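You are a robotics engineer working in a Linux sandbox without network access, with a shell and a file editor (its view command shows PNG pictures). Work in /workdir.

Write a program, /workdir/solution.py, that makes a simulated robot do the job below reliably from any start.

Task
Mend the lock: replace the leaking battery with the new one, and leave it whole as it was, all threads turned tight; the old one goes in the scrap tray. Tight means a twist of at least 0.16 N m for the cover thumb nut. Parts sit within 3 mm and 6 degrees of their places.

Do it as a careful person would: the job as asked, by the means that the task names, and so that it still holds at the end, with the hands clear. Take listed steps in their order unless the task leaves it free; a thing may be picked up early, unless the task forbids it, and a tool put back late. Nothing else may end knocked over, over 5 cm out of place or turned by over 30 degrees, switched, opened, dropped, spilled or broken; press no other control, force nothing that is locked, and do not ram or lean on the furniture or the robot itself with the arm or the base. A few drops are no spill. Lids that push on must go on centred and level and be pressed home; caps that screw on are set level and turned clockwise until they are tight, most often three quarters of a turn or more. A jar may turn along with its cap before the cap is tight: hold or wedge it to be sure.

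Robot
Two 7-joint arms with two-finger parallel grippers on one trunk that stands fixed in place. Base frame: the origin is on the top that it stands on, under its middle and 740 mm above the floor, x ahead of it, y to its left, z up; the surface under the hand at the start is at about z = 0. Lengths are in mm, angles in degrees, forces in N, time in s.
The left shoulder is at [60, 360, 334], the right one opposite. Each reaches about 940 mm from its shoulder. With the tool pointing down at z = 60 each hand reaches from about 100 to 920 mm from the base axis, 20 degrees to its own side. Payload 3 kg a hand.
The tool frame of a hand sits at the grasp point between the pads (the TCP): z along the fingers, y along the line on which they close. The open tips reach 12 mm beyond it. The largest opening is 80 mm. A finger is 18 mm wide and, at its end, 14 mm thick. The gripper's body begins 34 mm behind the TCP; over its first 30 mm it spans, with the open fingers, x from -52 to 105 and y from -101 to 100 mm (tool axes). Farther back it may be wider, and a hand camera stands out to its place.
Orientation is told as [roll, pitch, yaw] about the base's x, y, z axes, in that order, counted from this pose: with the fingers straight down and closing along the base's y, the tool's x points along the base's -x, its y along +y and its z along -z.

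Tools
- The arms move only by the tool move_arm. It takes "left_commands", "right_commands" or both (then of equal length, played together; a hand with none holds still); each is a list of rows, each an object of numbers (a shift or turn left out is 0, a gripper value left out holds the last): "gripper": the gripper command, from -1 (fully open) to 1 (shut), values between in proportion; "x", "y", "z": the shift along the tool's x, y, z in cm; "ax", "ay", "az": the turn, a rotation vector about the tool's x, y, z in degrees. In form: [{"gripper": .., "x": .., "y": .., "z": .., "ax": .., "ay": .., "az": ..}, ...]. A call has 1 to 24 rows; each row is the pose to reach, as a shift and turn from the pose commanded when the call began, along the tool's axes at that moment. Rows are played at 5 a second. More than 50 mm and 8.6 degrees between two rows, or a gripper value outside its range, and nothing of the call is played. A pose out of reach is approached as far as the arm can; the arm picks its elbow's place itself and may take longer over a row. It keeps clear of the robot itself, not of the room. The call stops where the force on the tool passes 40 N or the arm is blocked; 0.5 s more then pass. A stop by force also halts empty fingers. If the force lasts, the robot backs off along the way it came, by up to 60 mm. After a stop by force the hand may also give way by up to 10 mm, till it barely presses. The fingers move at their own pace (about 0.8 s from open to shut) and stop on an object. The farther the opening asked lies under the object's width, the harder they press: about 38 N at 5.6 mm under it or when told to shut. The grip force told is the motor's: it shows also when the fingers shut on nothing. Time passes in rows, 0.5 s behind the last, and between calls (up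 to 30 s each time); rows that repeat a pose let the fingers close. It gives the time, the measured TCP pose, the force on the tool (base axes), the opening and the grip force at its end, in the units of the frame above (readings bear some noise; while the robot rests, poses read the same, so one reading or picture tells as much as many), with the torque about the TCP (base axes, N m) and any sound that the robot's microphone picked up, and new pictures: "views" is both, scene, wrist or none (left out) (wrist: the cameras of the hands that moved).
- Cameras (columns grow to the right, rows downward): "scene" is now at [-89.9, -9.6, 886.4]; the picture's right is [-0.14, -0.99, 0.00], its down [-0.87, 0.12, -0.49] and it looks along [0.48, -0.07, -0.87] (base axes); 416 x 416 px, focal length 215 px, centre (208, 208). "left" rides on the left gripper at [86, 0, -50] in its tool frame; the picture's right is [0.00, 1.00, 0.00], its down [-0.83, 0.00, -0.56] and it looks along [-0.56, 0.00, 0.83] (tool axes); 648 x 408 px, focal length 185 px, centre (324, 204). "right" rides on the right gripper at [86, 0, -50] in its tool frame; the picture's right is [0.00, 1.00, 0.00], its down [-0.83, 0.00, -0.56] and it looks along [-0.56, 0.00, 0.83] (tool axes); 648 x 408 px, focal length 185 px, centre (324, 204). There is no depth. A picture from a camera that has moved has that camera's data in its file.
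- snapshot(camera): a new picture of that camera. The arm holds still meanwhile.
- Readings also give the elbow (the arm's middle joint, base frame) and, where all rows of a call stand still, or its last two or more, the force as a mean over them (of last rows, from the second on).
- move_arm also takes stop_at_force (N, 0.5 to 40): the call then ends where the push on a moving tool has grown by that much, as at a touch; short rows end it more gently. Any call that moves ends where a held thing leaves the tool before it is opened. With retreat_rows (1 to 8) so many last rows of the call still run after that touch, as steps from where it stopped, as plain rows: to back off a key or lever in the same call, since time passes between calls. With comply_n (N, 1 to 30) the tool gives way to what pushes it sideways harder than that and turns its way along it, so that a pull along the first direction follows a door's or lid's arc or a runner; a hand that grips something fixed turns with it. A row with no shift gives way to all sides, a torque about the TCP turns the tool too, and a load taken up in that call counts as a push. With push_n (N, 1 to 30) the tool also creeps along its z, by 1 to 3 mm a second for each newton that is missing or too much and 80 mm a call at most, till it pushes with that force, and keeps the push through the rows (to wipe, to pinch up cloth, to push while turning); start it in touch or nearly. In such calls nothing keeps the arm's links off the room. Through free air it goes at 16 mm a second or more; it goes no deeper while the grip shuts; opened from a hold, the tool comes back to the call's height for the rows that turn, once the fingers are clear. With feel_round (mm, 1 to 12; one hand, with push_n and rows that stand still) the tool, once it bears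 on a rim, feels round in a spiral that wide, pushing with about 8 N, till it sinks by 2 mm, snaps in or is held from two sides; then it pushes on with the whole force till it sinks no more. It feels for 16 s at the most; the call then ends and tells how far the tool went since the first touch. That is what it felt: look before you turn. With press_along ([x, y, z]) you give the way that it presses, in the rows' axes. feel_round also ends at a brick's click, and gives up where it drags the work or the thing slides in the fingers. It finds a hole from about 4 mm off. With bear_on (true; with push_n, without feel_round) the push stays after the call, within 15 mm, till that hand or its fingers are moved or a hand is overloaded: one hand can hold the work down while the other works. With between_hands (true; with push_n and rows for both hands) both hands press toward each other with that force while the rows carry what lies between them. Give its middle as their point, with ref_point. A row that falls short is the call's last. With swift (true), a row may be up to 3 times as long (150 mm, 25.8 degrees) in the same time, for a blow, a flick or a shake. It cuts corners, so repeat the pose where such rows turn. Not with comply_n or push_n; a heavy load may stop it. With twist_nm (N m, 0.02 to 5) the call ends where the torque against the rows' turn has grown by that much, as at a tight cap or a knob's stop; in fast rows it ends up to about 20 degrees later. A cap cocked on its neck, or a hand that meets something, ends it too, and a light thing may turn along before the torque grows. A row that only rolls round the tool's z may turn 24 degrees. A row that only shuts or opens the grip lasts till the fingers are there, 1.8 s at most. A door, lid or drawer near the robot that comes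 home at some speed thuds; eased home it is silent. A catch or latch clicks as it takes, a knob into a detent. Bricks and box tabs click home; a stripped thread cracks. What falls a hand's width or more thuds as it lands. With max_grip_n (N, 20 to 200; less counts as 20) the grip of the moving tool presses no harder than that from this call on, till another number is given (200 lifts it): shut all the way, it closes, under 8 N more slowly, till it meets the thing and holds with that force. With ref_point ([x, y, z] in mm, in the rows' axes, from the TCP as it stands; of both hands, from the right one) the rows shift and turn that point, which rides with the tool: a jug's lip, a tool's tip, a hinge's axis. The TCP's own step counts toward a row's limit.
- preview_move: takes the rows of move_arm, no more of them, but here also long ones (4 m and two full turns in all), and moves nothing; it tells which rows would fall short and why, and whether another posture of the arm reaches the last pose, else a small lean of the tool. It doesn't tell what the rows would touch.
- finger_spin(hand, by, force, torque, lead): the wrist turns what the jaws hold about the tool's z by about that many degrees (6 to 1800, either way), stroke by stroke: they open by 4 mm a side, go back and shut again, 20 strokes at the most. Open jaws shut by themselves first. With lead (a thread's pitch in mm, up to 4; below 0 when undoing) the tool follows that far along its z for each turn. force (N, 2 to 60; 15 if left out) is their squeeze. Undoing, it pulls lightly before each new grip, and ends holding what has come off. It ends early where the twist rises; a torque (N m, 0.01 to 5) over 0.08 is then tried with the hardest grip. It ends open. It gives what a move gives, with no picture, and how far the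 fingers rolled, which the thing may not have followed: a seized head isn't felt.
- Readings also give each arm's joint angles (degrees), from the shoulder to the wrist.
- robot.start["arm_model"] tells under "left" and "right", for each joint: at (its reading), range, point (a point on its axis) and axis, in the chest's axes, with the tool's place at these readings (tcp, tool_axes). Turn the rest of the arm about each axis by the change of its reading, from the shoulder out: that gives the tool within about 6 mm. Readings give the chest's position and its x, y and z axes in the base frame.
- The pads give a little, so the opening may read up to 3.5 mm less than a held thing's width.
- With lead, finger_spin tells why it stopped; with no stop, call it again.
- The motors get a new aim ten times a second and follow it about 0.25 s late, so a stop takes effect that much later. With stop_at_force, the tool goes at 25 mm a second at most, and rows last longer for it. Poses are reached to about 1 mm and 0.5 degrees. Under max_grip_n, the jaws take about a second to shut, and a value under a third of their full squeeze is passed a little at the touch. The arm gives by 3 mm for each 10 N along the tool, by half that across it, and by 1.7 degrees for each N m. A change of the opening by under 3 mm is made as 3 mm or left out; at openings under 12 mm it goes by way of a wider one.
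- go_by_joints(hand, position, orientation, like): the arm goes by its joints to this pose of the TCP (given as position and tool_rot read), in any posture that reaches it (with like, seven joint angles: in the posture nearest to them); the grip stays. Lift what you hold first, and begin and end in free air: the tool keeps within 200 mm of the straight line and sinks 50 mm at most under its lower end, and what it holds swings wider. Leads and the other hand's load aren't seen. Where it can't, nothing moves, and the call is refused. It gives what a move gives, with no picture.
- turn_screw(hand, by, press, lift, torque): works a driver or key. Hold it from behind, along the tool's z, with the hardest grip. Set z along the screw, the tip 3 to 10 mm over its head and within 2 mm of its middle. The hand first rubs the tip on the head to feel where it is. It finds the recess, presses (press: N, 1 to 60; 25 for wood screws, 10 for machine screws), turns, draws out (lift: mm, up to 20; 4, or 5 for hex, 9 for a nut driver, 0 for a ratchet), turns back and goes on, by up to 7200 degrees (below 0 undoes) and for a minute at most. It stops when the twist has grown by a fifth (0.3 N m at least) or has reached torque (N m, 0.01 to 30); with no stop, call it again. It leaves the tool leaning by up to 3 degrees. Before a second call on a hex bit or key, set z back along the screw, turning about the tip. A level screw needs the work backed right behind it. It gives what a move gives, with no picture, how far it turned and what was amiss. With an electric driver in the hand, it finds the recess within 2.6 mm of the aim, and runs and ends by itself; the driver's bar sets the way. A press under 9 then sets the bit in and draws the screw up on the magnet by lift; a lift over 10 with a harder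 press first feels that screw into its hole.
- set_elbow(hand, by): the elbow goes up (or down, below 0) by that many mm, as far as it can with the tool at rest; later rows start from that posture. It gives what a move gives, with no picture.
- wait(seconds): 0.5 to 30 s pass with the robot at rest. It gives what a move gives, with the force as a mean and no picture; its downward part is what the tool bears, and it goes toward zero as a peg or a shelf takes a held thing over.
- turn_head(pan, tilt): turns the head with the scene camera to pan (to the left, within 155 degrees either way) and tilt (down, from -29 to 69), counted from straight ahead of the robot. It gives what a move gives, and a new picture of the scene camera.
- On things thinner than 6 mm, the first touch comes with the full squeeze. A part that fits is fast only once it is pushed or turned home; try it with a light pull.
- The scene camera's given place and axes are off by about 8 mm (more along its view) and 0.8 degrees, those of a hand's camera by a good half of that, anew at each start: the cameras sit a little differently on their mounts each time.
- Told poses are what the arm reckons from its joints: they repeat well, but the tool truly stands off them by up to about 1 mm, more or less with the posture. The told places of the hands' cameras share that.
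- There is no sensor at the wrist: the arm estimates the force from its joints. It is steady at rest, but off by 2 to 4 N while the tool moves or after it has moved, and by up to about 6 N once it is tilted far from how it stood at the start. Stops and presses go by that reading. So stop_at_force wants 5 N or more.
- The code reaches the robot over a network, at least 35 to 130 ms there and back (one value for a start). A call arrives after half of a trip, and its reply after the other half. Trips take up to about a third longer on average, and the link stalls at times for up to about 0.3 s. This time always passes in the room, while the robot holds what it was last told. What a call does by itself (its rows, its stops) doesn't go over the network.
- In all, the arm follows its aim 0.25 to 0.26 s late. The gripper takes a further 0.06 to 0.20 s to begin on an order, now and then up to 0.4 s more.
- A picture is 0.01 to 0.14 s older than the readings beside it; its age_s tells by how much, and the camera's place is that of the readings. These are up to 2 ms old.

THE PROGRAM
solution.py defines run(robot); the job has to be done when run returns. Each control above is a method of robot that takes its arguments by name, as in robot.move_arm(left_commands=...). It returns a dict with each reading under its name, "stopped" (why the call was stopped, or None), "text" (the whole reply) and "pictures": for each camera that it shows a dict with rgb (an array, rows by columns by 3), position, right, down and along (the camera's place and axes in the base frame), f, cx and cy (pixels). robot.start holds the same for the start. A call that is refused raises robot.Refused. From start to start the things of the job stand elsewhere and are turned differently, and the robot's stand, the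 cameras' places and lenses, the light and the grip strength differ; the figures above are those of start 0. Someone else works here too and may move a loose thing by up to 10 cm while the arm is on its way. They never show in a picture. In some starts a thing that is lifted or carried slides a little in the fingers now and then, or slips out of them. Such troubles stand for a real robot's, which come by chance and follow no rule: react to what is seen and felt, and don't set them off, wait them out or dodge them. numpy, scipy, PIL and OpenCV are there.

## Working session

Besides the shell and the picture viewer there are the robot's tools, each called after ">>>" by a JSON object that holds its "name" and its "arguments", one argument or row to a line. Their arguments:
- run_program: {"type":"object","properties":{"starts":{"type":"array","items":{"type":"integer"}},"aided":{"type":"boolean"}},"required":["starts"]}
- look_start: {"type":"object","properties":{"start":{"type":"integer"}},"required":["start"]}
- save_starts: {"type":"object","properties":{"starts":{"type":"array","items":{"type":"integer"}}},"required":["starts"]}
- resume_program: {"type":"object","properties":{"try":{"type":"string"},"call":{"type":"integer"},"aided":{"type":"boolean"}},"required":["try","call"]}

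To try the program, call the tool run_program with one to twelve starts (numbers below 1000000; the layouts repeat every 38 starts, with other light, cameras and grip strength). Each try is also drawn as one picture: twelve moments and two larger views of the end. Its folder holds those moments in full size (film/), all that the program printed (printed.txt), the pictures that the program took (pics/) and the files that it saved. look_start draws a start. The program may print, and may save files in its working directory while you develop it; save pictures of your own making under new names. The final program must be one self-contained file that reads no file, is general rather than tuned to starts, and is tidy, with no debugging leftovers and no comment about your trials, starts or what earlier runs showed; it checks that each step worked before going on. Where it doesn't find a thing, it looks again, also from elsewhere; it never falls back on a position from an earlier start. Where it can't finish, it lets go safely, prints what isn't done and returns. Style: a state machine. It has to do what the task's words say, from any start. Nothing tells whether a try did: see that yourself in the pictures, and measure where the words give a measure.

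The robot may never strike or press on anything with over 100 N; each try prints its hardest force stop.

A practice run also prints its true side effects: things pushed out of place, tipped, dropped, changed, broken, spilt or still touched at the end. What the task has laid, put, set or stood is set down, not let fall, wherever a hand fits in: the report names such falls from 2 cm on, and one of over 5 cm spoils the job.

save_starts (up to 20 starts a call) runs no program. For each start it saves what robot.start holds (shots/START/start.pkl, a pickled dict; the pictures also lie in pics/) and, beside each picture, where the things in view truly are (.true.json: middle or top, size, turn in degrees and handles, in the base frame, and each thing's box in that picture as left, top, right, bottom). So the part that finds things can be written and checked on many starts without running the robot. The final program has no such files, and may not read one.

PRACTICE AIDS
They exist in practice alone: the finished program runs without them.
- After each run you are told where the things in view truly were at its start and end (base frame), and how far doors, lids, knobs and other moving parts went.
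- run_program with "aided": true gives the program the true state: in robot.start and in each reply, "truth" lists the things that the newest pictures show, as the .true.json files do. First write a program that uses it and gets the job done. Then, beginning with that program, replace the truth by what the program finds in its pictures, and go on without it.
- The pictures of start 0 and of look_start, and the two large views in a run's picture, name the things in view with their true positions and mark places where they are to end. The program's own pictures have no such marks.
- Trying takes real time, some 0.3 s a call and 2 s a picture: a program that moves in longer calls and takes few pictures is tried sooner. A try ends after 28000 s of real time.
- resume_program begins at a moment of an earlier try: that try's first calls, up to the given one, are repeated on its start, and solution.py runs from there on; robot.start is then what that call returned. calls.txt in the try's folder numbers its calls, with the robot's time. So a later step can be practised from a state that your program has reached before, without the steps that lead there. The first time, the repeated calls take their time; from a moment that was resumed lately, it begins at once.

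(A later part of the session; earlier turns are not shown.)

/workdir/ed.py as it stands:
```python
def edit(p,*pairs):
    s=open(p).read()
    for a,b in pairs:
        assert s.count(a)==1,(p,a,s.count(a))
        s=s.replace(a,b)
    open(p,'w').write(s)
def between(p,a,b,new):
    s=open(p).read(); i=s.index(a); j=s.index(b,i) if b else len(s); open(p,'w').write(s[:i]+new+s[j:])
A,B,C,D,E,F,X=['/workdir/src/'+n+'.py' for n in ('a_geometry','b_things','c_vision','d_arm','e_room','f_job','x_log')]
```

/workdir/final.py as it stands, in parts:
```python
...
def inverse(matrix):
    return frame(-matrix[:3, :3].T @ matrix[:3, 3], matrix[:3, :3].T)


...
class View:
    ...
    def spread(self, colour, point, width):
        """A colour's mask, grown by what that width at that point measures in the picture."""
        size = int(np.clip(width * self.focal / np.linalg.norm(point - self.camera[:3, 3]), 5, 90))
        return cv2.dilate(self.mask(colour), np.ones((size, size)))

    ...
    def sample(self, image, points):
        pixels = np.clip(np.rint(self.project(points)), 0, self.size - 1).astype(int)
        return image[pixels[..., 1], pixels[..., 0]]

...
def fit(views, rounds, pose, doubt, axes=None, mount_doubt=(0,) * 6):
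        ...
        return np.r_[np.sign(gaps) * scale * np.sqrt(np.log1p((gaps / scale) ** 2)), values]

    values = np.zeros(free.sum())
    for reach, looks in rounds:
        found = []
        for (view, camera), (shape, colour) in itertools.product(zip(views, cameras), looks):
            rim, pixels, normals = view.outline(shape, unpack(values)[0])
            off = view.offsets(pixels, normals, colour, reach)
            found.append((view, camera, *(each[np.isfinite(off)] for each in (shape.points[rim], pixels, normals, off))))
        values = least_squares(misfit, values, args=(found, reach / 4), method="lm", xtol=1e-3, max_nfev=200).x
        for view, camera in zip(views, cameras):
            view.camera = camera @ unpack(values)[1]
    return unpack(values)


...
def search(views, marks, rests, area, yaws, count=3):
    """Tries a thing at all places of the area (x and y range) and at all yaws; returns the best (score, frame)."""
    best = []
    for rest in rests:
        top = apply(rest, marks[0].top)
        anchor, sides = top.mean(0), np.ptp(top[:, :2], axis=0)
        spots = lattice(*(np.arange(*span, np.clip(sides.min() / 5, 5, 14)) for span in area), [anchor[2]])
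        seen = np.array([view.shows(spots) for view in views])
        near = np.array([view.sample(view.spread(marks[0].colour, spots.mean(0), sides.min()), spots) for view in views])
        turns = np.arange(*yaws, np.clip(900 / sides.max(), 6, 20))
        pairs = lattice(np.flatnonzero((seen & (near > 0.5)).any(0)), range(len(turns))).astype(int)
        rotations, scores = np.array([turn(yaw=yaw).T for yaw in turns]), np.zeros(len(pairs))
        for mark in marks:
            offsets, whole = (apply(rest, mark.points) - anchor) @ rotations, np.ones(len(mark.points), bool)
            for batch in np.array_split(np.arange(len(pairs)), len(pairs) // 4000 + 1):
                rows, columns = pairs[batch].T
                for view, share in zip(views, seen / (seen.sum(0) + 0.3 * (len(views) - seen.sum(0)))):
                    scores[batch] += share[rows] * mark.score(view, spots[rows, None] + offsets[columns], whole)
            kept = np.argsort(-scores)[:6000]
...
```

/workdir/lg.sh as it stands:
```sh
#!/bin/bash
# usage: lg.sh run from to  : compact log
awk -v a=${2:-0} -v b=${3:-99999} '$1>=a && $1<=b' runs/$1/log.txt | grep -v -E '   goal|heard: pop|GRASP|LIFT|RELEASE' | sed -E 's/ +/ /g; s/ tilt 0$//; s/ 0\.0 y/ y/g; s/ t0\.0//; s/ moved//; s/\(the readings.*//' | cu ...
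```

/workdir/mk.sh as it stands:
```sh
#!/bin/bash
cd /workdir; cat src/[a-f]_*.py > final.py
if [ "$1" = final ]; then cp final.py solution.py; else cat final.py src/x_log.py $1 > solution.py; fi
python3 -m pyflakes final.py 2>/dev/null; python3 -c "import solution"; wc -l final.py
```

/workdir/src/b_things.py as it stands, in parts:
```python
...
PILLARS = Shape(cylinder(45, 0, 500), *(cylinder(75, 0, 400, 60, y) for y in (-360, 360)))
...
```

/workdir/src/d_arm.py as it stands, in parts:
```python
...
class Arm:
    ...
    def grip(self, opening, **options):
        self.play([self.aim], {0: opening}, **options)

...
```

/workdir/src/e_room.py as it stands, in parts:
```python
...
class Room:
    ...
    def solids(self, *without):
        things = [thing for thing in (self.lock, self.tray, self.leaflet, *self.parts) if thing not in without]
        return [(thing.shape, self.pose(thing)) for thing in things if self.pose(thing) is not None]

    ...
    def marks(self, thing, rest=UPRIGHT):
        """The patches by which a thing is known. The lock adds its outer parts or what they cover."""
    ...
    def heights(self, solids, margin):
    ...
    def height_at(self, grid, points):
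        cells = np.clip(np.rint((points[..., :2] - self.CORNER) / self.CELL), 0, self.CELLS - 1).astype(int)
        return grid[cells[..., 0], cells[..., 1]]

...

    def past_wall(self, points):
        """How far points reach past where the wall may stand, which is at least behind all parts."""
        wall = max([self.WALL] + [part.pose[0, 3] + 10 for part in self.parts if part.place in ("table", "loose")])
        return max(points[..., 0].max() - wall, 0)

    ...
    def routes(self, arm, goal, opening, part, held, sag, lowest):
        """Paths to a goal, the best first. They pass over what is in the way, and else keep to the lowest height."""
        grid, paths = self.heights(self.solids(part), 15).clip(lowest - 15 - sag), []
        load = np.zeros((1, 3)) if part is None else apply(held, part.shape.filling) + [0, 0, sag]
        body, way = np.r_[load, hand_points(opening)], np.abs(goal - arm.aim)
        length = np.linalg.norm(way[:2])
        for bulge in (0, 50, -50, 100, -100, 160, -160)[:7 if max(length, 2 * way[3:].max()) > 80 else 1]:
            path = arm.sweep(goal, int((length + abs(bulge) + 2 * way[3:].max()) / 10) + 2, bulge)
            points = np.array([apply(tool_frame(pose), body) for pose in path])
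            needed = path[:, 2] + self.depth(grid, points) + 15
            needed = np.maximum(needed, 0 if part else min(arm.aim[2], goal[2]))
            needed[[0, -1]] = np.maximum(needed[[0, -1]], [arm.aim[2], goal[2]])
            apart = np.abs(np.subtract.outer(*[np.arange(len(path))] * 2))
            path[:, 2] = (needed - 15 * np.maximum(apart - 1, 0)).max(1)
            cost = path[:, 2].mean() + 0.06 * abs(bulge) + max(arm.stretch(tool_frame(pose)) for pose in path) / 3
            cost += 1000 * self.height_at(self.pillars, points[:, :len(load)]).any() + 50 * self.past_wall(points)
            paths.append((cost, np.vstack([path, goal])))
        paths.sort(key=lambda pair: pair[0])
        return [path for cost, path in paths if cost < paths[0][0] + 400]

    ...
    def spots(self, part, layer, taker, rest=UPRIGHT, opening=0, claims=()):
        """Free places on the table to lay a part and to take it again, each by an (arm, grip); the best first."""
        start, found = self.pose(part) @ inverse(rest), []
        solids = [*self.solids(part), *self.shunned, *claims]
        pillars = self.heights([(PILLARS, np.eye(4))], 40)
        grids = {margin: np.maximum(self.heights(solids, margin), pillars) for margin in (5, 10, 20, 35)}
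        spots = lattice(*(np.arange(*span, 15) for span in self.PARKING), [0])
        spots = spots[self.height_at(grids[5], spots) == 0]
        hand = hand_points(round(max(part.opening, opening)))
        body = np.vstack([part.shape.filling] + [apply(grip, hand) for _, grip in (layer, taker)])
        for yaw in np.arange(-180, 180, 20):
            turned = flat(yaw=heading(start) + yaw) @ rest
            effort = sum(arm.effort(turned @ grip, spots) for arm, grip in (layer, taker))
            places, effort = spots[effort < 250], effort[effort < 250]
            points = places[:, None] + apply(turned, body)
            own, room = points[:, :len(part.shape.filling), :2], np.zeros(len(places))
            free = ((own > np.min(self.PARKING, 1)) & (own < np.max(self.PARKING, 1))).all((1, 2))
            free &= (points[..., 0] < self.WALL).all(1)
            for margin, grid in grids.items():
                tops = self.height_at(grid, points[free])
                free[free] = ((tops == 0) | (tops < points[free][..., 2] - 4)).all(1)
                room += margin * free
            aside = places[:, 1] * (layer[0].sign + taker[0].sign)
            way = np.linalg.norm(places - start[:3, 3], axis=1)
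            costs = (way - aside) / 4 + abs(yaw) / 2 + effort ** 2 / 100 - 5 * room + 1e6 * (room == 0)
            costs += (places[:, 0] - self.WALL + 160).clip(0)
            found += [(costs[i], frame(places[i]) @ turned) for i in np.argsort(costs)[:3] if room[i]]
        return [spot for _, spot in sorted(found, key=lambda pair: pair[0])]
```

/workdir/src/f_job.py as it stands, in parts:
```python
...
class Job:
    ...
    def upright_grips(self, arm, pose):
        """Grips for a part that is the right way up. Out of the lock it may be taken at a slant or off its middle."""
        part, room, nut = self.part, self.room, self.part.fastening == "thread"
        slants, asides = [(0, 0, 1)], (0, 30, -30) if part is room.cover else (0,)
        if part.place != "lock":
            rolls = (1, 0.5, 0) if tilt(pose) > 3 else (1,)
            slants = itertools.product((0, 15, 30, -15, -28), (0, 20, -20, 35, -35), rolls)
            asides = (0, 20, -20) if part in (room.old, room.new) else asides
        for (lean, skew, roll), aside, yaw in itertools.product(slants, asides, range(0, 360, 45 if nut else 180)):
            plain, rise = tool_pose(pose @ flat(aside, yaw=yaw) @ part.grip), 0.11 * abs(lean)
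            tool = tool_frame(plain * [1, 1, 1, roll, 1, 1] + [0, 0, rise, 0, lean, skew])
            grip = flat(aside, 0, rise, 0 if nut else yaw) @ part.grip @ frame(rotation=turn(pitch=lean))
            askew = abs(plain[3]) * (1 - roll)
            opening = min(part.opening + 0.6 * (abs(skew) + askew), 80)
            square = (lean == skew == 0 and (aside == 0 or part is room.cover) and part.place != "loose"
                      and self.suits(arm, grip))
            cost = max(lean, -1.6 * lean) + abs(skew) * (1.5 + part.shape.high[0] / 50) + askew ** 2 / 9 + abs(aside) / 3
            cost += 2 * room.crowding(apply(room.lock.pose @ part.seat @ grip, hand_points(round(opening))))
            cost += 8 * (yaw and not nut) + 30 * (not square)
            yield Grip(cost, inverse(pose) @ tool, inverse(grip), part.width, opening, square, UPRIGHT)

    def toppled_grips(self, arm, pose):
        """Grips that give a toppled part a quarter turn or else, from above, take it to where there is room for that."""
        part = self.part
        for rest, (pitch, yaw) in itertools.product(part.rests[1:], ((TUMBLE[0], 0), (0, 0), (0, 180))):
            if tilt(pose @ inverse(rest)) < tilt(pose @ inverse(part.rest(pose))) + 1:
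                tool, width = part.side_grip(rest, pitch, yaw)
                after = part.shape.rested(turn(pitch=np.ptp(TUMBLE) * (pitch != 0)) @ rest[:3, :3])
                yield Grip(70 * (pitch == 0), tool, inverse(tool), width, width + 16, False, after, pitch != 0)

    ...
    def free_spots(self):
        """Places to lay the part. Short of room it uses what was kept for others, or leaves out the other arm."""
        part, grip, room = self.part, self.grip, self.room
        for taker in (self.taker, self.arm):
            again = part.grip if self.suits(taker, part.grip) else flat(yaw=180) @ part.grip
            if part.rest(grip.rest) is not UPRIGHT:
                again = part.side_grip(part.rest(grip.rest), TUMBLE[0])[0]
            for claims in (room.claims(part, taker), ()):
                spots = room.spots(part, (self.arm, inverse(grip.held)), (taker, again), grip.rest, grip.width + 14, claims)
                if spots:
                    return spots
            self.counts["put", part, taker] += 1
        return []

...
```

```bash
cd /workdir && python3 - <<'E'
from ed import *
edit(E,('''    def past_wall(self, points):''','''    def headroom(self):
        """A map of how high the fingers have to stay for the wrist, which is wider than the hand, to touch nothing."""
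        return (self.heights(self.solids(), 110) - 170).clip(0)

    def past_wall(self, points):'''),
('''        grid, paths = self.heights(self.solids(part), 15).clip(lowest - 15 - sag), []
''','''        grid, paths = np.maximum(self.heights(self.solids(part), 15), self.headroom()).clip(lowest - 15 - sag), []
'''),
('''        pillars = self.heights([(PILLARS, np.eye(4))], 40)
''','''        pillars, headroom = self.heights([(PILLARS, np.eye(4))], 40), self.headroom()
'''),
('''            costs += (places[:, 0] - self.WALL + 160).clip(0)
''','''            costs += (places[:, 0] - self.WALL + 160).clip(0) + 2 * self.height_at(headroom, places)
'''))
E
./mk.sh; awk 'length>120{print FILENAME": "FNR": "length}' src/[a-f]_*.py; cat t.py | head -60
```

```text
1692 final.py
src/c_vision.py: 121: 121
src/c_vision.py: 228: 121
src/f_job.py: 405: 121
src/f_job.py: 411: 121
src/f_job.py: 453: 124
exec(open('final.py').read())
import json,pickle,time,sys
exec(open('src/x_layouts.py').read())
class Fake:
    start=pickle.load(open('shots/0/start.pkl','rb'))
def one(s):
    j=Job(Fake); room=j.room
    l=[t for c in ('scene','left','right') for t in json.load(open(f'shots/{s}/pics/000_{c}.true.json'))['things'] if t['name']=='leaflet'][0]
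    room.leaflet.pose=flat(l['centre'][0]-15,l['centre'][1],0,l['yaw'])
    for th,(x,y,a) in zip((room.lock,room.new,room.tray),LAY[s]): th.pose=flat(x,y,8*(th is room.new),a); th.place='table'
    room.new.place='loose'; room.shunned=[(BOARD,room.new.pose)]
    out=[]; t0=time.time()
    for k in range(24):
        j.part,j.target=room.next_move(); p=j.part
        if p is None: break
        j.taker=min(j.arms,key=j.cost_to_put); j.arm=min(j.arms,key=j.cost_to_pick); g=j.grips(j.arm)[0]
        tag=p.name.split()[-1][:3]+(':'+j.arm.side[0]+j.taker.side[0] if 'right' in (j.arm.side,j.taker.side) else '')
        note=(' c%.0f'%g.cost if g.cost>19 else '')+(' t%.0f'%tilt(room.pose(p)@g.tool@frame(rotation=DOWN)) if tilt(room.pose(p)@g.tool@frame(rotation=DOWN))>1 else '')
        p.pose=room.pose(p); p.place='hand'; j.held=g.held; j.grip=g
        if p is room.old or room.old.place=='lock':
            gr=np.maximum(room.heights(room.solids(),0),room.pillars)[30:170,40:265]
            im=cv2.resize(cv2.applyColorMap(np.clip(np.sqrt(gr)*20,0,255).astype(np.uint8),cv2.COLORMAP_TURBO)[::-1,::-1],None,fx=1.6,fy=1.6); cv2.putText(im,str(s),(2,12),0,.4,(255,255,255))
        if j.target=='table' or not g.square or j.arm is not j.taker:
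            sp=j.free_spots(); taker=j.taker; grip=p.grip if j.suits(taker,p.grip) else flat(yaw=180)@p.grip
            note+=' NOSPOT'*j.counts['put',p,taker]+(' n%d'%len(sp))*(len(sp)<6)
            if not sp: out.append(tag+note+' FAIL'); break
            e=max(j.arm.effort(sp[0]@inverse(j.held),np.zeros(3)),taker.effort(sp[0]@grip,np.zeros(3)))
            note+=(' e%.0f'%e if e>60 else '')+(' relay' if j.target!='table' else ''); p.pose=sp[0]; p.place='table'
        else:
            p.place=j.target; p.fast=True
            if j.target=='tray': p.pose=room.tray.pose
        if note or ':' in tag: out.append(tag+note)
    return '%d: '%s+', '.join(out),im
from multiprocessing import Pool
res=Pool(2).map(one,[int(a) for a in sys.argv[1:]] or range(38),1)
for l,_ in res: print(l)
ims=[im for _,im in res][:6]
while len(ims)%3: ims.append(ims[0]*0)
cv2.imwrite('v/a.png',np.vstack([np.hstack(ims[i:i+3]) for i in range(0,len(ims),3)]))
```

```bash
cd /workdir && python3 - <<'E'
from ed import *
edit(C,('''            found.append((view, camera, *(each[np.isfinite(off)] for each in (shape.points[rim], pixels, normals, off))))
''','''            met = np.isfinite(off)
            found.append((view, camera, shape.points[rim][met], pixels[met], normals[met], off[met]))
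'''),
('''        near = np.array([view.sample(view.spread(marks[0].colour, spots.mean(0), sides.min()), spots) for view in views])
''','''        near = np.array([view.sample(view.spread(marks[0].colour, spots.mean(0), sides.min()), spots)
                         for view in views])
'''))
edit(F,('''            cost = max(lean, -1.6 * lean) + abs(skew) * (1.5 + part.shape.high[0] / 50) + askew ** 2 / 9 + abs(aside) / 3
''','''            cost = max(lean, -1.6 * lean) + abs(skew) * (1.5 + part.shape.high[0] / 50) + askew ** 2 / 9
'''),('''            cost += 8 * (yaw and not nut) + 30 * (not square)''','''            cost += abs(aside) / 3 + 8 * (yaw and not nut) + 30 * (not square)'''),
('''        """Grips that give a toppled part a quarter turn or else, from above, take it to where there is room for that."""''',
'''        """Grips that give a toppled part a quarter turn or, from above, take it to where there is room for that."""'''),
('''            for claims in (room.claims(part, taker), ()):
                spots = room.spots(part, (self.arm, inverse(grip.held)), (taker, again), grip.rest, grip.width + 14, claims)
''','''            holds = (self.arm, inverse(grip.held)), (taker, again)
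            for claims in (room.claims(part, taker), ()):
                spots = room.spots(part, *holds, grip.rest, grip.width + 14, claims)
'''))
E
./mk.sh; awk 'length>120{print FILENAME": "FNR": "length}' src/[a-f]_*.py; OMP_NUM_THREADS=1 timeout 560 python3 t.py | cut -c1-150
```

```text
1695 final.py
0: bat c42
1: bat c33, bat:rr
2: bat c37, bat:rr
3: bat c59 t15
4: bat:rl c61 t30 n2 e231, bat:rr, bat c44 relay
5: bat c52 t15
6: bat:rl c55 t15, bat:rr
7: bat c34, bat:rr c26
8: bat c40, bat:rr
9: bat c60 t15, bat:rr
10: bat c82 e69
11: bat c56 t15, bat:rr
12: bat c101 e100, bat:rr
13: bat c62 t15, nut c26, bat:lr relay, bat:rr, nut c27
14: bat c31, bat:rr
15: bat c85, bat:rr
16: bat c59, bat c24
17: bat c32, bat:rr c31
18: bat:rl c70 t30, bat:rr
19: bat c65 t15, bat:rr c24
20: bat c32, bat:rr
21: bat c33, bat:rr
22: bat c62, bat:rr
23: bat c62 t15 n3, bat:rr
24: bat c67, nut c29, cla c52, bat c51, bat c29, cla c26
25: bat c46
26: bat c74 t15, tur c29
27: bat c39
28: bat c107 t15, bat:rr
29: bat c39, bat:rr
30: bat c108 t15
31: bat:rl c62 t30 n2
32: bat c34, bat:rr
33: bat:rl c61 t15, bat:rr
34: bat c36
35: bat c73 t15 n1 e237
36: bat:rl c62 t30
37: bat c39, bat:rr
```

```bash
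cd /workdir && cp -r src old/src_035
```

```text
(no output)
```

>>> {"name": "run_program", "arguments": {
  "starts": [62,68,69,70,72,74,75,80,86,88,89,100],
  "aided": true
}}

```text
start 62: the program ran to its end; ended at 954 s after 574 calls; force stops 0; side effects: none; picture: runs/035_start62/film.png
truly, at the start (base frame, mm): door lock middle [139.0, -57.0, 48.0], turned -99.0 degrees; new battery middle [251.0, -297.0, 17.0], turned -5.0 degrees; lock cover middle [139.0, -57.0, 55.0], turned -99.0 degrees; thumb turn middle [127.0, -126.0, 85.0], turned -99.0 degrees; door lever middle [185.0, -91.0, 95.0], turned -99.0 degrees; lock scrap top [345.0, 111.0, 4.0], turned 145.0 degrees; leaflet middle [592.0, -64.0, 133.0], turned -87.0 degrees; scrap tray middle [345.0, 111.0, 15.0], turned 145.0 degrees; parts board middle [251.0, -341.0, 4.0], turned -126.0 degrees
truly, at the end (base frame, mm): door lock middle [137.0, -56.0, 48.0], turned -99.0 degrees; lock cover middle [137.0, -57.0, 55.0], turned -99.0 degrees; cover thumb nut middle [156.0, 58.0, 80.0], turned 142.0 degrees; cover thumb nut middle [118.0, -171.0, 80.0], turned 69.0 degrees; thumb turn middle [126.0, -126.0, 85.0], turned -99.0 degrees; door lever middle [184.0, -91.0, 95.0], turned -100.0 degrees; leaking battery middle [345.0, 109.0, 13.0], turned 145.0 degrees; lock scrap top [345.0, 111.0, 4.0], turned 145.0 degrees
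REACH (cover): the cover is not where it should be
The lock is whole with its new battery, and the old one lies in the scrap tray.
t 953.9 calls 574 pics 90

start 68: the program ran to its end; ended at 913 s after 544 calls; force stops 0; side effects: none; picture: runs/035_start68/film.png
truly, at the start (base frame, mm): door lock middle [262.0, -101.0, 48.0], turned -92.0 degrees; new battery middle [248.0, -414.0, 17.0], turned -162.0 degrees; lock cover middle [262.0, -101.0, 55.0], turned -92.0 degrees; cover thumb nut middle [265.0, 15.0, 80.0], turned -92.0 degrees; cover thumb nut middle [258.0, -217.0, 80.0], turned -92.0 degrees; thumb turn middle [260.0, -171.0, 85.0], turned -92.0 degrees; door lever middle [313.0, -129.0, 95.0], turned -92.0 degrees; lock scrap top [348.0, 186.0, 4.0], turned -58.0 degrees; leaflet middle [529.0, -240.0, 133.0], turned -97.0 degrees; scrap tray middle [348.0, 186.0, 15.0], turned -58.0 degrees; parts board middle [238.0, -380.0, 4.0], turned -116.0 degrees
truly, at the end (base frame, mm): door lock middle [262.0, -100.0, 48.0], turned -91.0 degrees; lock cover middle [261.0, -100.0, 55.0], turned -91.0 degrees; cover thumb nut middle [265.0, 16.0, 80.0], turned -168.0 degrees; cover thumb nut middle [259.0, -216.0, 80.0], turned 151.0 degrees; thumb turn middle [260.0, -170.0, 85.0], turned -91.0 degrees; door lever middle [313.0, -128.0, 95.0], turned -92.0 degrees; leaking battery middle [345.0, 190.0, 13.0], turned -58.0 degrees; lock scrap top [348.0, 186.0, 4.0], turned -58.0 degrees; leaflet middle [529.0, -240.0, 133.0], turned -97.0 degrees
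The lock is whole with its new battery, and the old one lies in the scrap tray.
t 912.8 calls 544 pics 79

start 69: the program ran to its end; ended at 970 s after 612 calls; force stops 0; side effects: none; picture: runs/035_start69/film.png
truly, at the start (base frame, mm): door lock middle [228.0, -105.0, 48.0], turned -51.0 degrees; new battery middle [252.0, -456.0, 16.0], turned -31.0 degrees; lock cover middle [228.0, -105.0, 55.0], turned -51.0 degrees; cover thumb nut middle [155.0, -15.0, 80.0], turned -51.0 degrees; cover thumb nut middle [300.0, -196.0, 80.0], turned -51.0 degrees; thumb turn middle [272.0, -160.0, 85.0], turned -51.0 degrees; door lever middle [285.0, -93.0, 95.0], turned -51.0 degrees; lock scrap top [345.0, 171.0, 4.0], turned -119.0 degrees; leaflet middle [546.0, -170.0, 133.0], turned -81.0 degrees; parts board middle [311.0, -399.0, 4.0], turned -104.0 degrees; scrap tray middle [345.0, 171.0, 15.0], turned -119.0 degrees
truly, at the end (base frame, mm): door lock middle [228.0, -106.0, 48.0], turned -52.0 degrees; lock cover middle [228.0, -106.0, 55.0], turned -52.0 degrees; cover thumb nut middle [156.0, -14.0, 80.0], turned -122.0 degrees; cover thumb nut middle [300.0, -197.0, 80.0], turned 72.0 degrees; thumb turn middle [271.0, -160.0, 85.0], turned 128.0 degrees; door lever middle [285.0, -94.0, 95.0], turned -52.0 degrees; leaking battery middle [344.0, 168.0, 13.0], turned 61.0 degrees; lock scrap top [345.0, 171.0, 4.0], turned -119.0 degrees; leaflet middle [546.0, -170.0, 133.0], turned -81.0 degrees
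SEAT (far nut): it slipped out of the fingers
The lock is whole with its new battery, and the old one lies in the scrap tray.
t 969.9 calls 612 pics 99

start 70: the program ran to its end; ended at 939 s after 568 calls; force stops 0; side effects: none; picture: runs/035_start70/film.png
truly, at the start (base frame, mm): door lock middle [232.0, -104.0, 48.0], turned -54.0 degrees; new battery middle [315.0, -356.0, 17.0], turned 171.0 degrees; lock cover middle [232.0, -104.0, 55.0], turned -54.0 degrees; door lever middle [289.0, -95.0, 95.0], turned -54.0 degrees; lock scrap top [249.0, 151.0, 4.0], turned -98.0 degrees; leaflet middle [574.0, -118.0, 133.0], turned -102.0 degrees; parts board middle [279.0, -390.0, 4.0], turned -90.0 degrees
truly, at the end (base frame, mm): door lock middle [232.0, -104.0, 48.0], turned -54.0 degrees; lock cover middle [233.0, -104.0, 55.0], turned -54.0 degrees; cover thumb nut middle [164.0, -10.0, 80.0], turned -128.0 degrees; cover thumb nut middle [300.0, -197.0, 80.0], turned 85.0 degrees; thumb turn middle [273.0, -160.0, 85.0], turned -54.0 degrees; door lever middle [289.0, -94.0, 95.0], turned -54.0 degrees; leaking battery middle [249.0, 151.0, 13.0], turned 82.0 degrees; lock scrap top [249.0, 151.0, 4.0], turned -98.0 degrees
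GRASP (clamp): the fingers did not get it
SEAT (far nut): it slipped out of the fingers
The lock is whole with its new battery, and the old one lies in the scrap tray.
t 938.6 calls 568 pics 88

start 72: the program ran to its end; ended at 851 s after 509 calls; force stops 0; side effects: none; picture: runs/035_start72/film.png
truly, at the start (base frame, mm): door lock middle [290.0, -121.0, 48.0], turned -125.0 degrees; new battery middle [276.0, -367.0, 16.0], turned 1.0 degrees; lock cover middle [290.0, -121.0, 55.0], turned -125.0 degrees; cover thumb nut middle [356.0, -26.0, 80.0], turned -125.0 degrees; cover thumb nut middle [223.0, -216.0, 80.0], turned -125.0 degrees; thumb turn middle [250.0, -178.0, 85.0], turned -125.0 degrees; door lever middle [317.0, -172.0, 95.0], turned -125.0 degrees; lock scrap top [315.0, 160.0, 4.0], turned -68.0 degrees; leaflet middle [571.0, -156.0, 133.0], turned -90.0 degrees; parts board middle [344.0, -387.0, 4.0], turned -62.0 degrees; scrap tray middle [315.0, 160.0, 15.0], turned -68.0 degrees
truly, at the end (base frame, mm): door lock middle [288.0, -119.0, 48.0], turned -125.0 degrees; lock cover middle [289.0, -119.0, 55.0], turned -124.0 degrees; cover thumb nut middle [354.0, -23.0, 80.0], turned 179.0 degrees; cover thumb nut middle [223.0, -215.0, 80.0], turned 160.0 degrees; thumb turn middle [249.0, -177.0, 85.0], turned -125.0 degrees; door lever middle [316.0, -170.0, 95.0], turned -125.0 degrees; leaking battery middle [314.0, 160.0, 13.0], turned -67.0 degrees; lock scrap top [315.0, 160.0, 4.0], turned -68.0 degrees; leaflet middle [571.0, -156.0, 133.0], turned -90.0 degrees; parts board middle [344.0, -387.0, 4.0], turned -62.0 degrees
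The lock is whole with its new battery, and the old one lies in the scrap tray.
t 850.6 calls 509 pics 73

start 74: the program ran to its end; ended at 1362 s after 824 calls; force stops 0; side effects: none; picture: runs/035_start74/film.png
truly, at the start (base frame, mm): door lock middle [231.0, -171.0, 48.0], turned -73.0 degrees; new battery middle [246.0, -502.0, 17.0], turned -32.0 degrees; lock cover middle [231.0, -171.0, 55.0], turned -73.0 degrees; cover thumb nut middle [264.0, -282.0, 80.0], turned -73.0 degrees; thumb turn middle [251.0, -238.0, 85.0], turned -73.0 degrees; door lever middle [288.0, -181.0, 95.0], turned -73.0 degrees; lock scrap top [282.0, 108.0, 4.0], turned -81.0 degrees; leaflet middle [539.0, -272.0, 133.0], turned -90.0 degrees; parts board middle [247.0, -473.0, 4.0], turned -98.0 degrees
truly, at the end (base frame, mm): door lock middle [232.0, -170.0, 48.0], turned -74.0 degrees; lock cover middle [231.0, -170.0, 55.0], turned -73.0 degrees; cover thumb nut middle [199.0, -59.0, 80.0], turned 89.0 degrees; cover thumb nut middle [264.0, -282.0, 80.0], turned -144.0 degrees; thumb turn middle [251.0, -238.0, 85.0], turned -73.0 degrees; door lever middle [289.0, -181.0, 95.0], turned -73.0 degrees; leaking battery middle [281.0, 109.0, 13.0], turned -81.0 degrees; lock scrap top [282.0, 108.0, 4.0], turned -81.0 degrees; leaflet middle [540.0, -290.0, 133.0], turned -89.0 degrees
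LAY (lever): it slipped out of the fingers
SEAT (near nut): it slipped out of the fingers
SEAT (near nut): it slipped out of the fingers
REACH (lever): the lever is not where it should be
GRASP (lever): the fingers did not get it
GRASP (lever): the fingers did not get it
GRASP (lever): the fingers did not get it
The lock is whole with its new battery, and the old one lies in the scrap tray.
t 1361.8 calls 824 pics 147

start 75: the program ran to its end; ended at 850 s after 498 calls; force stops 0; side effects: none; picture: runs/035_start75/film.png
truly, at the start (base frame, mm): door lock middle [311.0, -65.0, 48.0], turned -125.0 degrees; new battery middle [298.0, -304.0, 17.0], turned 88.0 degrees; lock cover middle [311.0, -65.0, 55.0], turned -125.0 degrees; cover thumb nut middle [377.0, 31.0, 80.0], turned -125.0 degrees; door lever middle [338.0, -115.0, 95.0], turned -125.0 degrees; lock scrap top [306.0, 225.0, 4.0], turned -81.0 degrees; leaflet middle [594.0, -41.0, 133.0], turned -81.0 degrees; scrap tray middle [306.0, 225.0, 15.0], turned -81.0 degrees; parts board middle [308.0, -343.0, 4.0], turned -86.0 degrees
truly, at the end (base frame, mm): door lock middle [311.0, -64.0, 48.0], turned -124.0 degrees; lock cover middle [311.0, -65.0, 55.0], turned -124.0 degrees; cover thumb nut middle [376.0, 31.0, 80.0], turned 153.0 degrees; cover thumb nut middle [245.0, -160.0, 80.0], turned 161.0 degrees; thumb turn middle [271.0, -122.0, 85.0], turned -124.0 degrees; door lever middle [339.0, -115.0, 95.0], turned -124.0 degrees; leaking battery middle [305.0, 224.0, 13.0], turned 98.0 degrees; lock scrap top [306.0, 225.0, 4.0], turned -81.0 degrees
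The lock is whole with its new battery, and the old one lies in the scrap tray.
t 849.5 calls 498 pics 73

start 80: the program ran to its end; ended at 866 s after 526 calls; force stops 0; side effects: none; picture: runs/035_start80/film.png
truly, at the start (base frame, mm): door lock middle [296.0, -113.0, 48.0], turned -92.0 degrees; new battery middle [267.0, -433.0, 17.0], turned 4.0 degrees; lock cover middle [296.0, -113.0, 55.0], turned -92.0 degrees; door lever middle [347.0, -141.0, 95.0], turned -92.0 degrees; lock scrap top [307.0, 170.0, 4.0], turned -98.0 degrees; leaflet middle [572.0, -121.0, 133.0], turned -93.0 degrees; parts board middle [281.0, -387.0, 4.0], turned -79.0 degrees; scrap tray middle [307.0, 170.0, 15.0], turned -98.0 degrees
truly, at the end (base frame, mm): door lock middle [296.0, -113.0, 48.0], turned -92.0 degrees; lock cover middle [295.0, -113.0, 55.0], turned -92.0 degrees; cover thumb nut middle [299.0, 3.0, 80.0], turned -166.0 degrees; cover thumb nut middle [292.0, -229.0, 80.0], turned -18.0 degrees; thumb turn middle [294.0, -183.0, 85.0], turned -92.0 degrees; door lever middle [347.0, -141.0, 95.0], turned -92.0 degrees; leaking battery middle [306.0, 169.0, 13.0], turned -97.0 degrees; lock scrap top [307.0, 170.0, 4.0], turned -98.0 degrees
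LAY (far nut): it slipped out of the fingers
The lock is whole with its new battery, and the old one lies in the scrap tray.
t 865.6 calls 526 pics 81

start 86: the program ran to its end; ended at 1424 s after 898 calls; force stops 0; side effects: none; picture: runs/035_start86/film.png
truly, at the start (base frame, mm): door lock middle [257.0, -106.0, 48.0], turned -126.0 degrees; new battery middle [234.0, -412.0, 17.0], turned 6.0 degrees; lock cover middle [257.0, -106.0, 55.0], turned -126.0 degrees; cover thumb nut middle [326.0, -13.0, 80.0], turned -126.0 degrees; cover thumb nut middle [188.0, -200.0, 80.0], turned -126.0 degrees; thumb turn middle [215.0, -163.0, 85.0], turned -126.0 degrees; door lever middle [283.0, -158.0, 95.0], turned -126.0 degrees; lock scrap top [320.0, 186.0, 4.0], turned -58.0 degrees; leaflet middle [536.0, -6.0, 133.0], turned -93.0 degrees; scrap tray middle [320.0, 186.0, 15.0], turned -58.0 degrees; parts board middle [263.0, -416.0, 4.0], turned -112.0 degrees
truly, at the end (base frame, mm): door lock middle [256.0, -105.0, 48.0], turned -126.0 degrees; lock cover middle [255.0, -103.0, 55.0], turned -126.0 degrees; cover thumb nut middle [412.0, 417.0, 7.0], turned -163.0 degrees; cover thumb nut middle [324.0, -11.0, 80.0], turned 128.0 degrees; thumb turn middle [605.0, 450.0, 11.0], turned 94.0 degrees; door lever middle [310.0, 75.0, 21.0], turned -107.0 degrees; leaking battery middle [318.0, 187.0, 13.0], turned -58.0 degrees; lock scrap top [320.0, 186.0, 4.0], turned -58.0 degrees
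SEAT (near nut): it slipped out of the fingers
REACH (far nut): the far nut is not where it should be
GRASP (far nut): the fingers did not get it
GRASP (far nut): the fingers did not get it
GRASP (far nut): the fingers did not get it
SEAT (far nut): it slipped out of the fingers
The job is not done. The old battery is in the scrap tray, the new one is in the lock. Not fitted or not fast: lever, thumb turn, far nut.
t 1423.7 calls 898 pics 159

start 88: the program ran to its end; ended at 1206 s after 668 calls; force stops 0; side effects: none; picture: runs/035_start88/film.png
truly, at the start (base frame, mm): door lock middle [210.0, -120.0, 48.0], turned -118.0 degrees; new battery middle [229.0, -364.0, 17.0], turned 67.0 degrees; lock cover middle [210.0, -120.0, 55.0], turned -118.0 degrees; door lever middle [243.0, -167.0, 95.0], turned -118.0 degrees; lock scrap top [243.0, 160.0, 4.0], turned -120.0 degrees; leaflet middle [545.0, -34.0, 133.0], turned -101.0 degrees; parts board middle [273.0, -372.0, 4.0], turned -92.0 degrees; scrap tray middle [243.0, 160.0, 15.0], turned -120.0 degrees
truly, at the end (base frame, mm): door lock middle [210.0, -120.0, 48.0], turned -118.0 degrees; lock cover middle [210.0, -121.0, 55.0], turned -118.0 degrees; cover thumb nut middle [265.0, -18.0, 80.0], turned 163.0 degrees; cover thumb nut middle [156.0, -222.0, 80.0], turned 95.0 degrees; thumb turn middle [177.0, -182.0, 85.0], turned -118.0 degrees; door lever middle [244.0, -167.0, 95.0], turned -118.0 degrees; leaking battery middle [241.0, 158.0, 13.0], turned 60.0 degrees; lock scrap top [243.0, 160.0, 4.0], turned -120.0 degrees
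DISCARD (old battery): it slipped out of the fingers
LIFT (old battery): it is not between the fingers as it should be
The lock is whole with its new battery, and the old one lies in the scrap tray.
t 1205.5 calls 668 pics 89

start 89: the program ran to its end; ended at 959 s after 569 calls; force stops 0; side effects: none; picture: runs/035_start89/film.png
truly, at the start (base frame, mm): door lock middle [178.0, -126.0, 48.0], turned -92.0 degrees; new battery middle [303.0, -433.0, 17.0], turned -87.0 degrees; lock cover middle [178.0, -126.0, 55.0], turned -92.0 degrees; cover thumb nut middle [182.0, -10.0, 80.0], turned -92.0 degrees; cover thumb nut middle [173.0, -242.0, 80.0], turned -92.0 degrees; thumb turn middle [175.0, -196.0, 85.0], turned -92.0 degrees; door lever middle [228.0, -154.0, 95.0], turned -92.0 degrees; lock scrap top [278.0, 193.0, 4.0], turned -118.0 degrees; leaflet middle [613.0, -92.0, 133.0], turned -89.0 degrees; scrap tray middle [278.0, 193.0, 15.0], turned -118.0 degrees
truly, at the end (base frame, mm): door lock middle [177.0, -124.0, 48.0], turned -93.0 degrees; lock cover middle [176.0, -125.0, 55.0], turned -93.0 degrees; cover thumb nut middle [182.0, -9.0, 80.0], turned -165.0 degrees; cover thumb nut middle [171.0, -240.0, 80.0], turned 32.0 degrees; thumb turn middle [173.0, -194.0, 85.0], turned -93.0 degrees; door lever middle [227.0, -153.0, 95.0], turned -93.0 degrees; leaking battery middle [276.0, 192.0, 13.0], turned 62.0 degrees; lock scrap top [278.0, 193.0, 4.0], turned -118.0 degrees
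The lock is whole with its new battery, and the old one lies in the scrap tray.
t 958.6 calls 569 pics 77

start 100: the program ran to its end; ended at 886 s after 546 calls; force stops 1, the hardest at 40 N; side effects: none; picture: runs/035_start100/film.png
truly, at the start (base frame, mm): door lock middle [139.0, -57.0, 48.0], turned -99.0 degrees; new battery middle [251.0, -297.0, 17.0], turned -5.0 degrees; lock cover middle [139.0, -57.0, 55.0], turned -99.0 degrees; cover thumb nut middle [157.0, 58.0, 80.0], turned -99.0 degrees; cover thumb nut middle [120.0, -171.0, 80.0], turned -99.0 degrees; thumb turn middle [127.0, -126.0, 85.0], turned -99.0 degrees; door lever middle [185.0, -91.0, 95.0], turned -99.0 degrees; lock scrap top [345.0, 111.0, 4.0], turned 145.0 degrees; leaflet middle [592.0, -64.0, 133.0], turned -87.0 degrees; scrap tray middle [345.0, 111.0, 15.0], turned 145.0 degrees
truly, at the end (base frame, mm): door lock middle [138.0, -57.0, 48.0], turned -99.0 degrees; lock cover middle [138.0, -57.0, 55.0], turned -99.0 degrees; cover thumb nut middle [156.0, 58.0, 80.0], turned 167.0 degrees; cover thumb nut middle [119.0, -171.0, 80.0], turned 11.0 degrees; thumb turn middle [127.0, -126.0, 85.0], turned -99.0 degrees; door lever middle [185.0, -91.0, 95.0], turned -99.0 degrees; leaking battery middle [345.0, 110.0, 13.0], turned 146.0 degrees; lock scrap top [345.0, 111.0, 4.0], turned 145.0 degrees
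SEAT (far nut): it slipped out of the fingers
The lock is whole with its new battery, and the old one lies in the scrap tray.
t 885.7 calls 546 pics 84
```

```bash
cd /workdir; grep -n -m1 'REACH far nut' runs/035_start86/log.txt; t=$(grep 'far nut is not where' runs/035_start86/log.txt | head -1 | awk '{print $1}'); W=150 ./lg.sh 035_start86 $(python3 -c "print($t-12)") | grep -v -E 'lock \(|settle lock|FIND lock|RECOVER' | head -90
```

```text
54: 197.7 #138 REACH far nut l
 865.9 #515 refit p83 lock 0.96 (0.8 0.2 y0.2) ERR 0.9 -1.0 y-0.3
 865.9 #515 refit p83 near nut 0.98 (-0.5 0.2 y-0.0) ERR -0.2 0.4 -0.0 y15.7
 865.9 #515 REACH far nut l
 870.6 #519 refit p84 far nut 0.00 (0.1 -0.4 y0.0) ERR -52.3 -134.3 5.0 y18.7 tilt 90
 870.6 #519 TROUBLE the far nut is not where it should be
 890.2 #535 FIND far nut l
 900.8 #539 ! set_elbow left hand out of reach, approached as far as the arm can: row 1
 909.3 #548 recog p90 3 far nut (411.0 456.4 12.3 y-127.1 t89.7) 0.97 7.8s
 924.7 #551 FIND far nut l
 937.9 #565 recog p93 3 far nut (410.4 456.2 11.5 y-126.2 t89.3) 0.93 4.4s
 937.9 #565 settle far nut loose t89 ERR 0.1 10.6 16.5 y-1.2 tilt 90
 937.9 #565 REACH far nut l
 937.9 #566 grip c137 [417, 450, 16, 19, -1, -34] rest t90
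 937.9 #566 IN WAY lever
 937.9 #566 REACH lever l
 947.4 #570 refit p94 lever 0.91 (-0.3 -0.0 y-0.1) ERR -0.2 0.2 y-0.2
 952.6 #574 held p95 0.91 d -0.0 0.5 a0.3 op 22.6 ERR -0.4 0.3 0.1 y-0.2
 954.2 #575 LAY lever l
 959.2 #579 refit p96 scrap tray 0.64 (0.2 -2.2 y-0.4) ERR 0.2 1.4 y-0.5
 959.2 #579 held p96 0.76 d -0.0 0.9 a-2.1 op 22.9 ERR -0.6 -0.1 6.3 y-0.2 tilt 3
 964.3 #581 touch z26.8
 967.2 #584 refit p97 lever 0.89 (-0.4 -0.2 y-0.1) ERR -0.8 -0.6 y-0.3
 967.2 #584 REACH far nut l
 967.2 #585 grip c137 [417, 450, 16, 19, -1, -34] rest t90
 967.2 #585 IN WAY lever
 967.2 #585 REACH lever l
 968.9 #588 refit p98 scrap tray 0.71 (0.5 -1.6 y-0.0) ERR -0.1 0.8 y-0.2
 968.9 #588 refit p98 lever 0.98 (-0.2 0.1 y-0.1) ERR -0.9 -0.5 y-0.3
 974.4 #592 held p99 0.87 d 0.0 0.8 a0.2 op 22.9 ERR 0.4 0.1 0.1 y0.7
 976.1 #593 LAY lever l
 979.3 #597 held p100 0.86 d 0.0 -0.2 a0.3 op 22.9 ERR 0.2 -0.3 y0.7 tilt 1
 984.1 #599 touch z26.1
 986.8 #602 refit p101 lever 0.68 (-0.3 0.2 y-0.1) ERR -0.3 0.1 y0.6
 986.8 #602 REACH far nut l
 986.8 #603 grip c137 [417, 450, 16, 19, -1, -34] rest t90
 986.8 #603 IN WAY lever
 986.8 #603 REACH lever l
 988.3 #606 refit p102 lever 0.69 (0.1 -0.2 y0.0) ERR -0.2 -0.0 y0.6
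 993.5 #610 held p103 0.50 d -0.0 0.3 a-0.0 op 22.9 ERR 0.1 -0.6 0.1 y0.6
 995.1 #611 LAY lever l
1002.7 #616 held p104 0.89 d 0.0 0.3 a0.3 op 22.9 ERR 0.1 0.2 0.3 y0.6
1007.6 #618 touch z25.5
1010.3 #621 refit p105 lever 0.92 (0.1 0.1 y-0.4) ERR 0.8 -1.0 y0.2
1010.3 #621 REACH far nut l
1010.3 #622 grip c137 [417, 450, 16, 19, -1, -34] rest t90
1018.6 #626 refit p106 far nut 1.00 (0.1 0.2 -0.5 y0.0) ERR -0.1 11.1 16.5 y-1.2 tilt 90
1023.8 #629 touch z22.9
1023.8 #629 TROUBLE the fingers did not get it
1045.5 #646 FIND far nut l
1063.3 #658 recog p112 3 far nut (410.3 456.0 10.7 y-128.6 t87.6) 0.86 6.3s
1063.3 #658 settle far nut loose t88 ERR -0.1 10.6 15.7 y-3.6 tilt 90
1063.3 #658 REACH far nut l
1063.3 #659 grip c112 [418, 452, 15, -21, -2, -33] rest t90
1074.0 #662 refit p113 far nut 1.00 (0.2 0.3 0.1 y0.0) ERR -0.5 10.5 15.7 y-3.6 tilt 90
1079.1 #665 touch z24.0
1079.1 #665 TROUBLE the fingers did not get it
1101.5 #683 FIND far nut l
1119.6 #693 ! set_elbow left hand out of reach, approached as far as the arm can: row 1
1124.6 #698 ! set_elbow left hand out of reach, approached as far as the arm can: row 1
1124.6 #699 recog p119 3 far nut (410.1 456.0 11.6 y-127.1 t88.5) 0.83 8.3s
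1124.6 #699 settle far nut loose t89 ERR -0.2 10.8 16.6 y-2.1 tilt 90
1140.5 #702 REACH far nut l
1140.5 #703 grip c174 [417, 450, 16, 21, -1, -33] rest t90
1144.0 #706 refit p120 far nut 1.00 (0.0 0.1 -0.4 y0.0) ERR -0.3 11.1 16.6 y-2.1 tilt 90
1149.2 #709 touch z23.7
1149.2 #709 TROUBLE the fingers did not get it
1166.5 #724 FIND far nut l
1183.2 #736 recog p126 3 far nut (410.3 456.1 11.0 y-125.8 t88.5) 0.93 8.3s
1183.2 #736 settle far nut loose t88 ERR -0.0 10.6 16.0 y-0.8 tilt 90
1183.2 #736 REACH far nut l
1183.2 #737 grip c81 [418, 452, 16, -10, -2, -34] rest t90
1195.8 #740 refit p127 far nut 1.00 (-0.0 -0.0 0.2 y0.0) ERR 0.0 10.4 16.0 y-0.8 tilt 90
1200.1 #742 touch z18.4
1201.4 #744 held p128 0.86 d -0.0 -0.4 a0.0 op 23.2 ERR -0.1 10.6 15.9 y-1.8 tilt 90
1202.7 #745 LAY far nut l
1208.4 #749 held p129 0.91 d 0.0 -0.6 a0.0 op 23.2 ERR -1.5 10.7 14.7 y7.5 tilt 88
1213.1 #751 touch z17.3
1215.8 #754 refit p130 far nut 0.97 (-0.6 -0.6 -0.6 y0.0) ERR 0.3 11.8 17.1 y0.4 tilt 90
1215.8 #754 REACH far nut l
1215.8 #755 grip c3 [395, 465, 16, 0, -32, -94] rest t5
1223.6 #759 refit p131 far nut 0.68 (-0.2 -0.2 2.1 y0.0) ERR 0.6 9.6 17.1 y0.4 tilt 90
1229.0 #763 held p132 0.00 d 0.0 0.4 a-0.0 op 22.3 ERR -0.5 10.2 17.2 y0.4 tilt 90
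1230.3 #764 LAY far nut l
1238.0 #768 ! set_elbow left hand out of reach, approached as far as the arm can: row 1
1238.0 #769 held p133 0.61 d -0.0 1.0 a0.0 op 22.3 ERR 1.9 0.5 -1.9 y-21.6 tilt 175
1242.7 #771 touch z14.6
1247.2 #775 FIND far nut l
1259.9 #787 recog p137 3 far nut (422.2 450.7 -3.8 y26.6 t3.1) 1.0 6.8s
1259.9 #787 settle far nut loose t180 ERR -0.4 -0.5 14.3 y20.6 tilt 180
1259.9 #787 REACH far nut l
```

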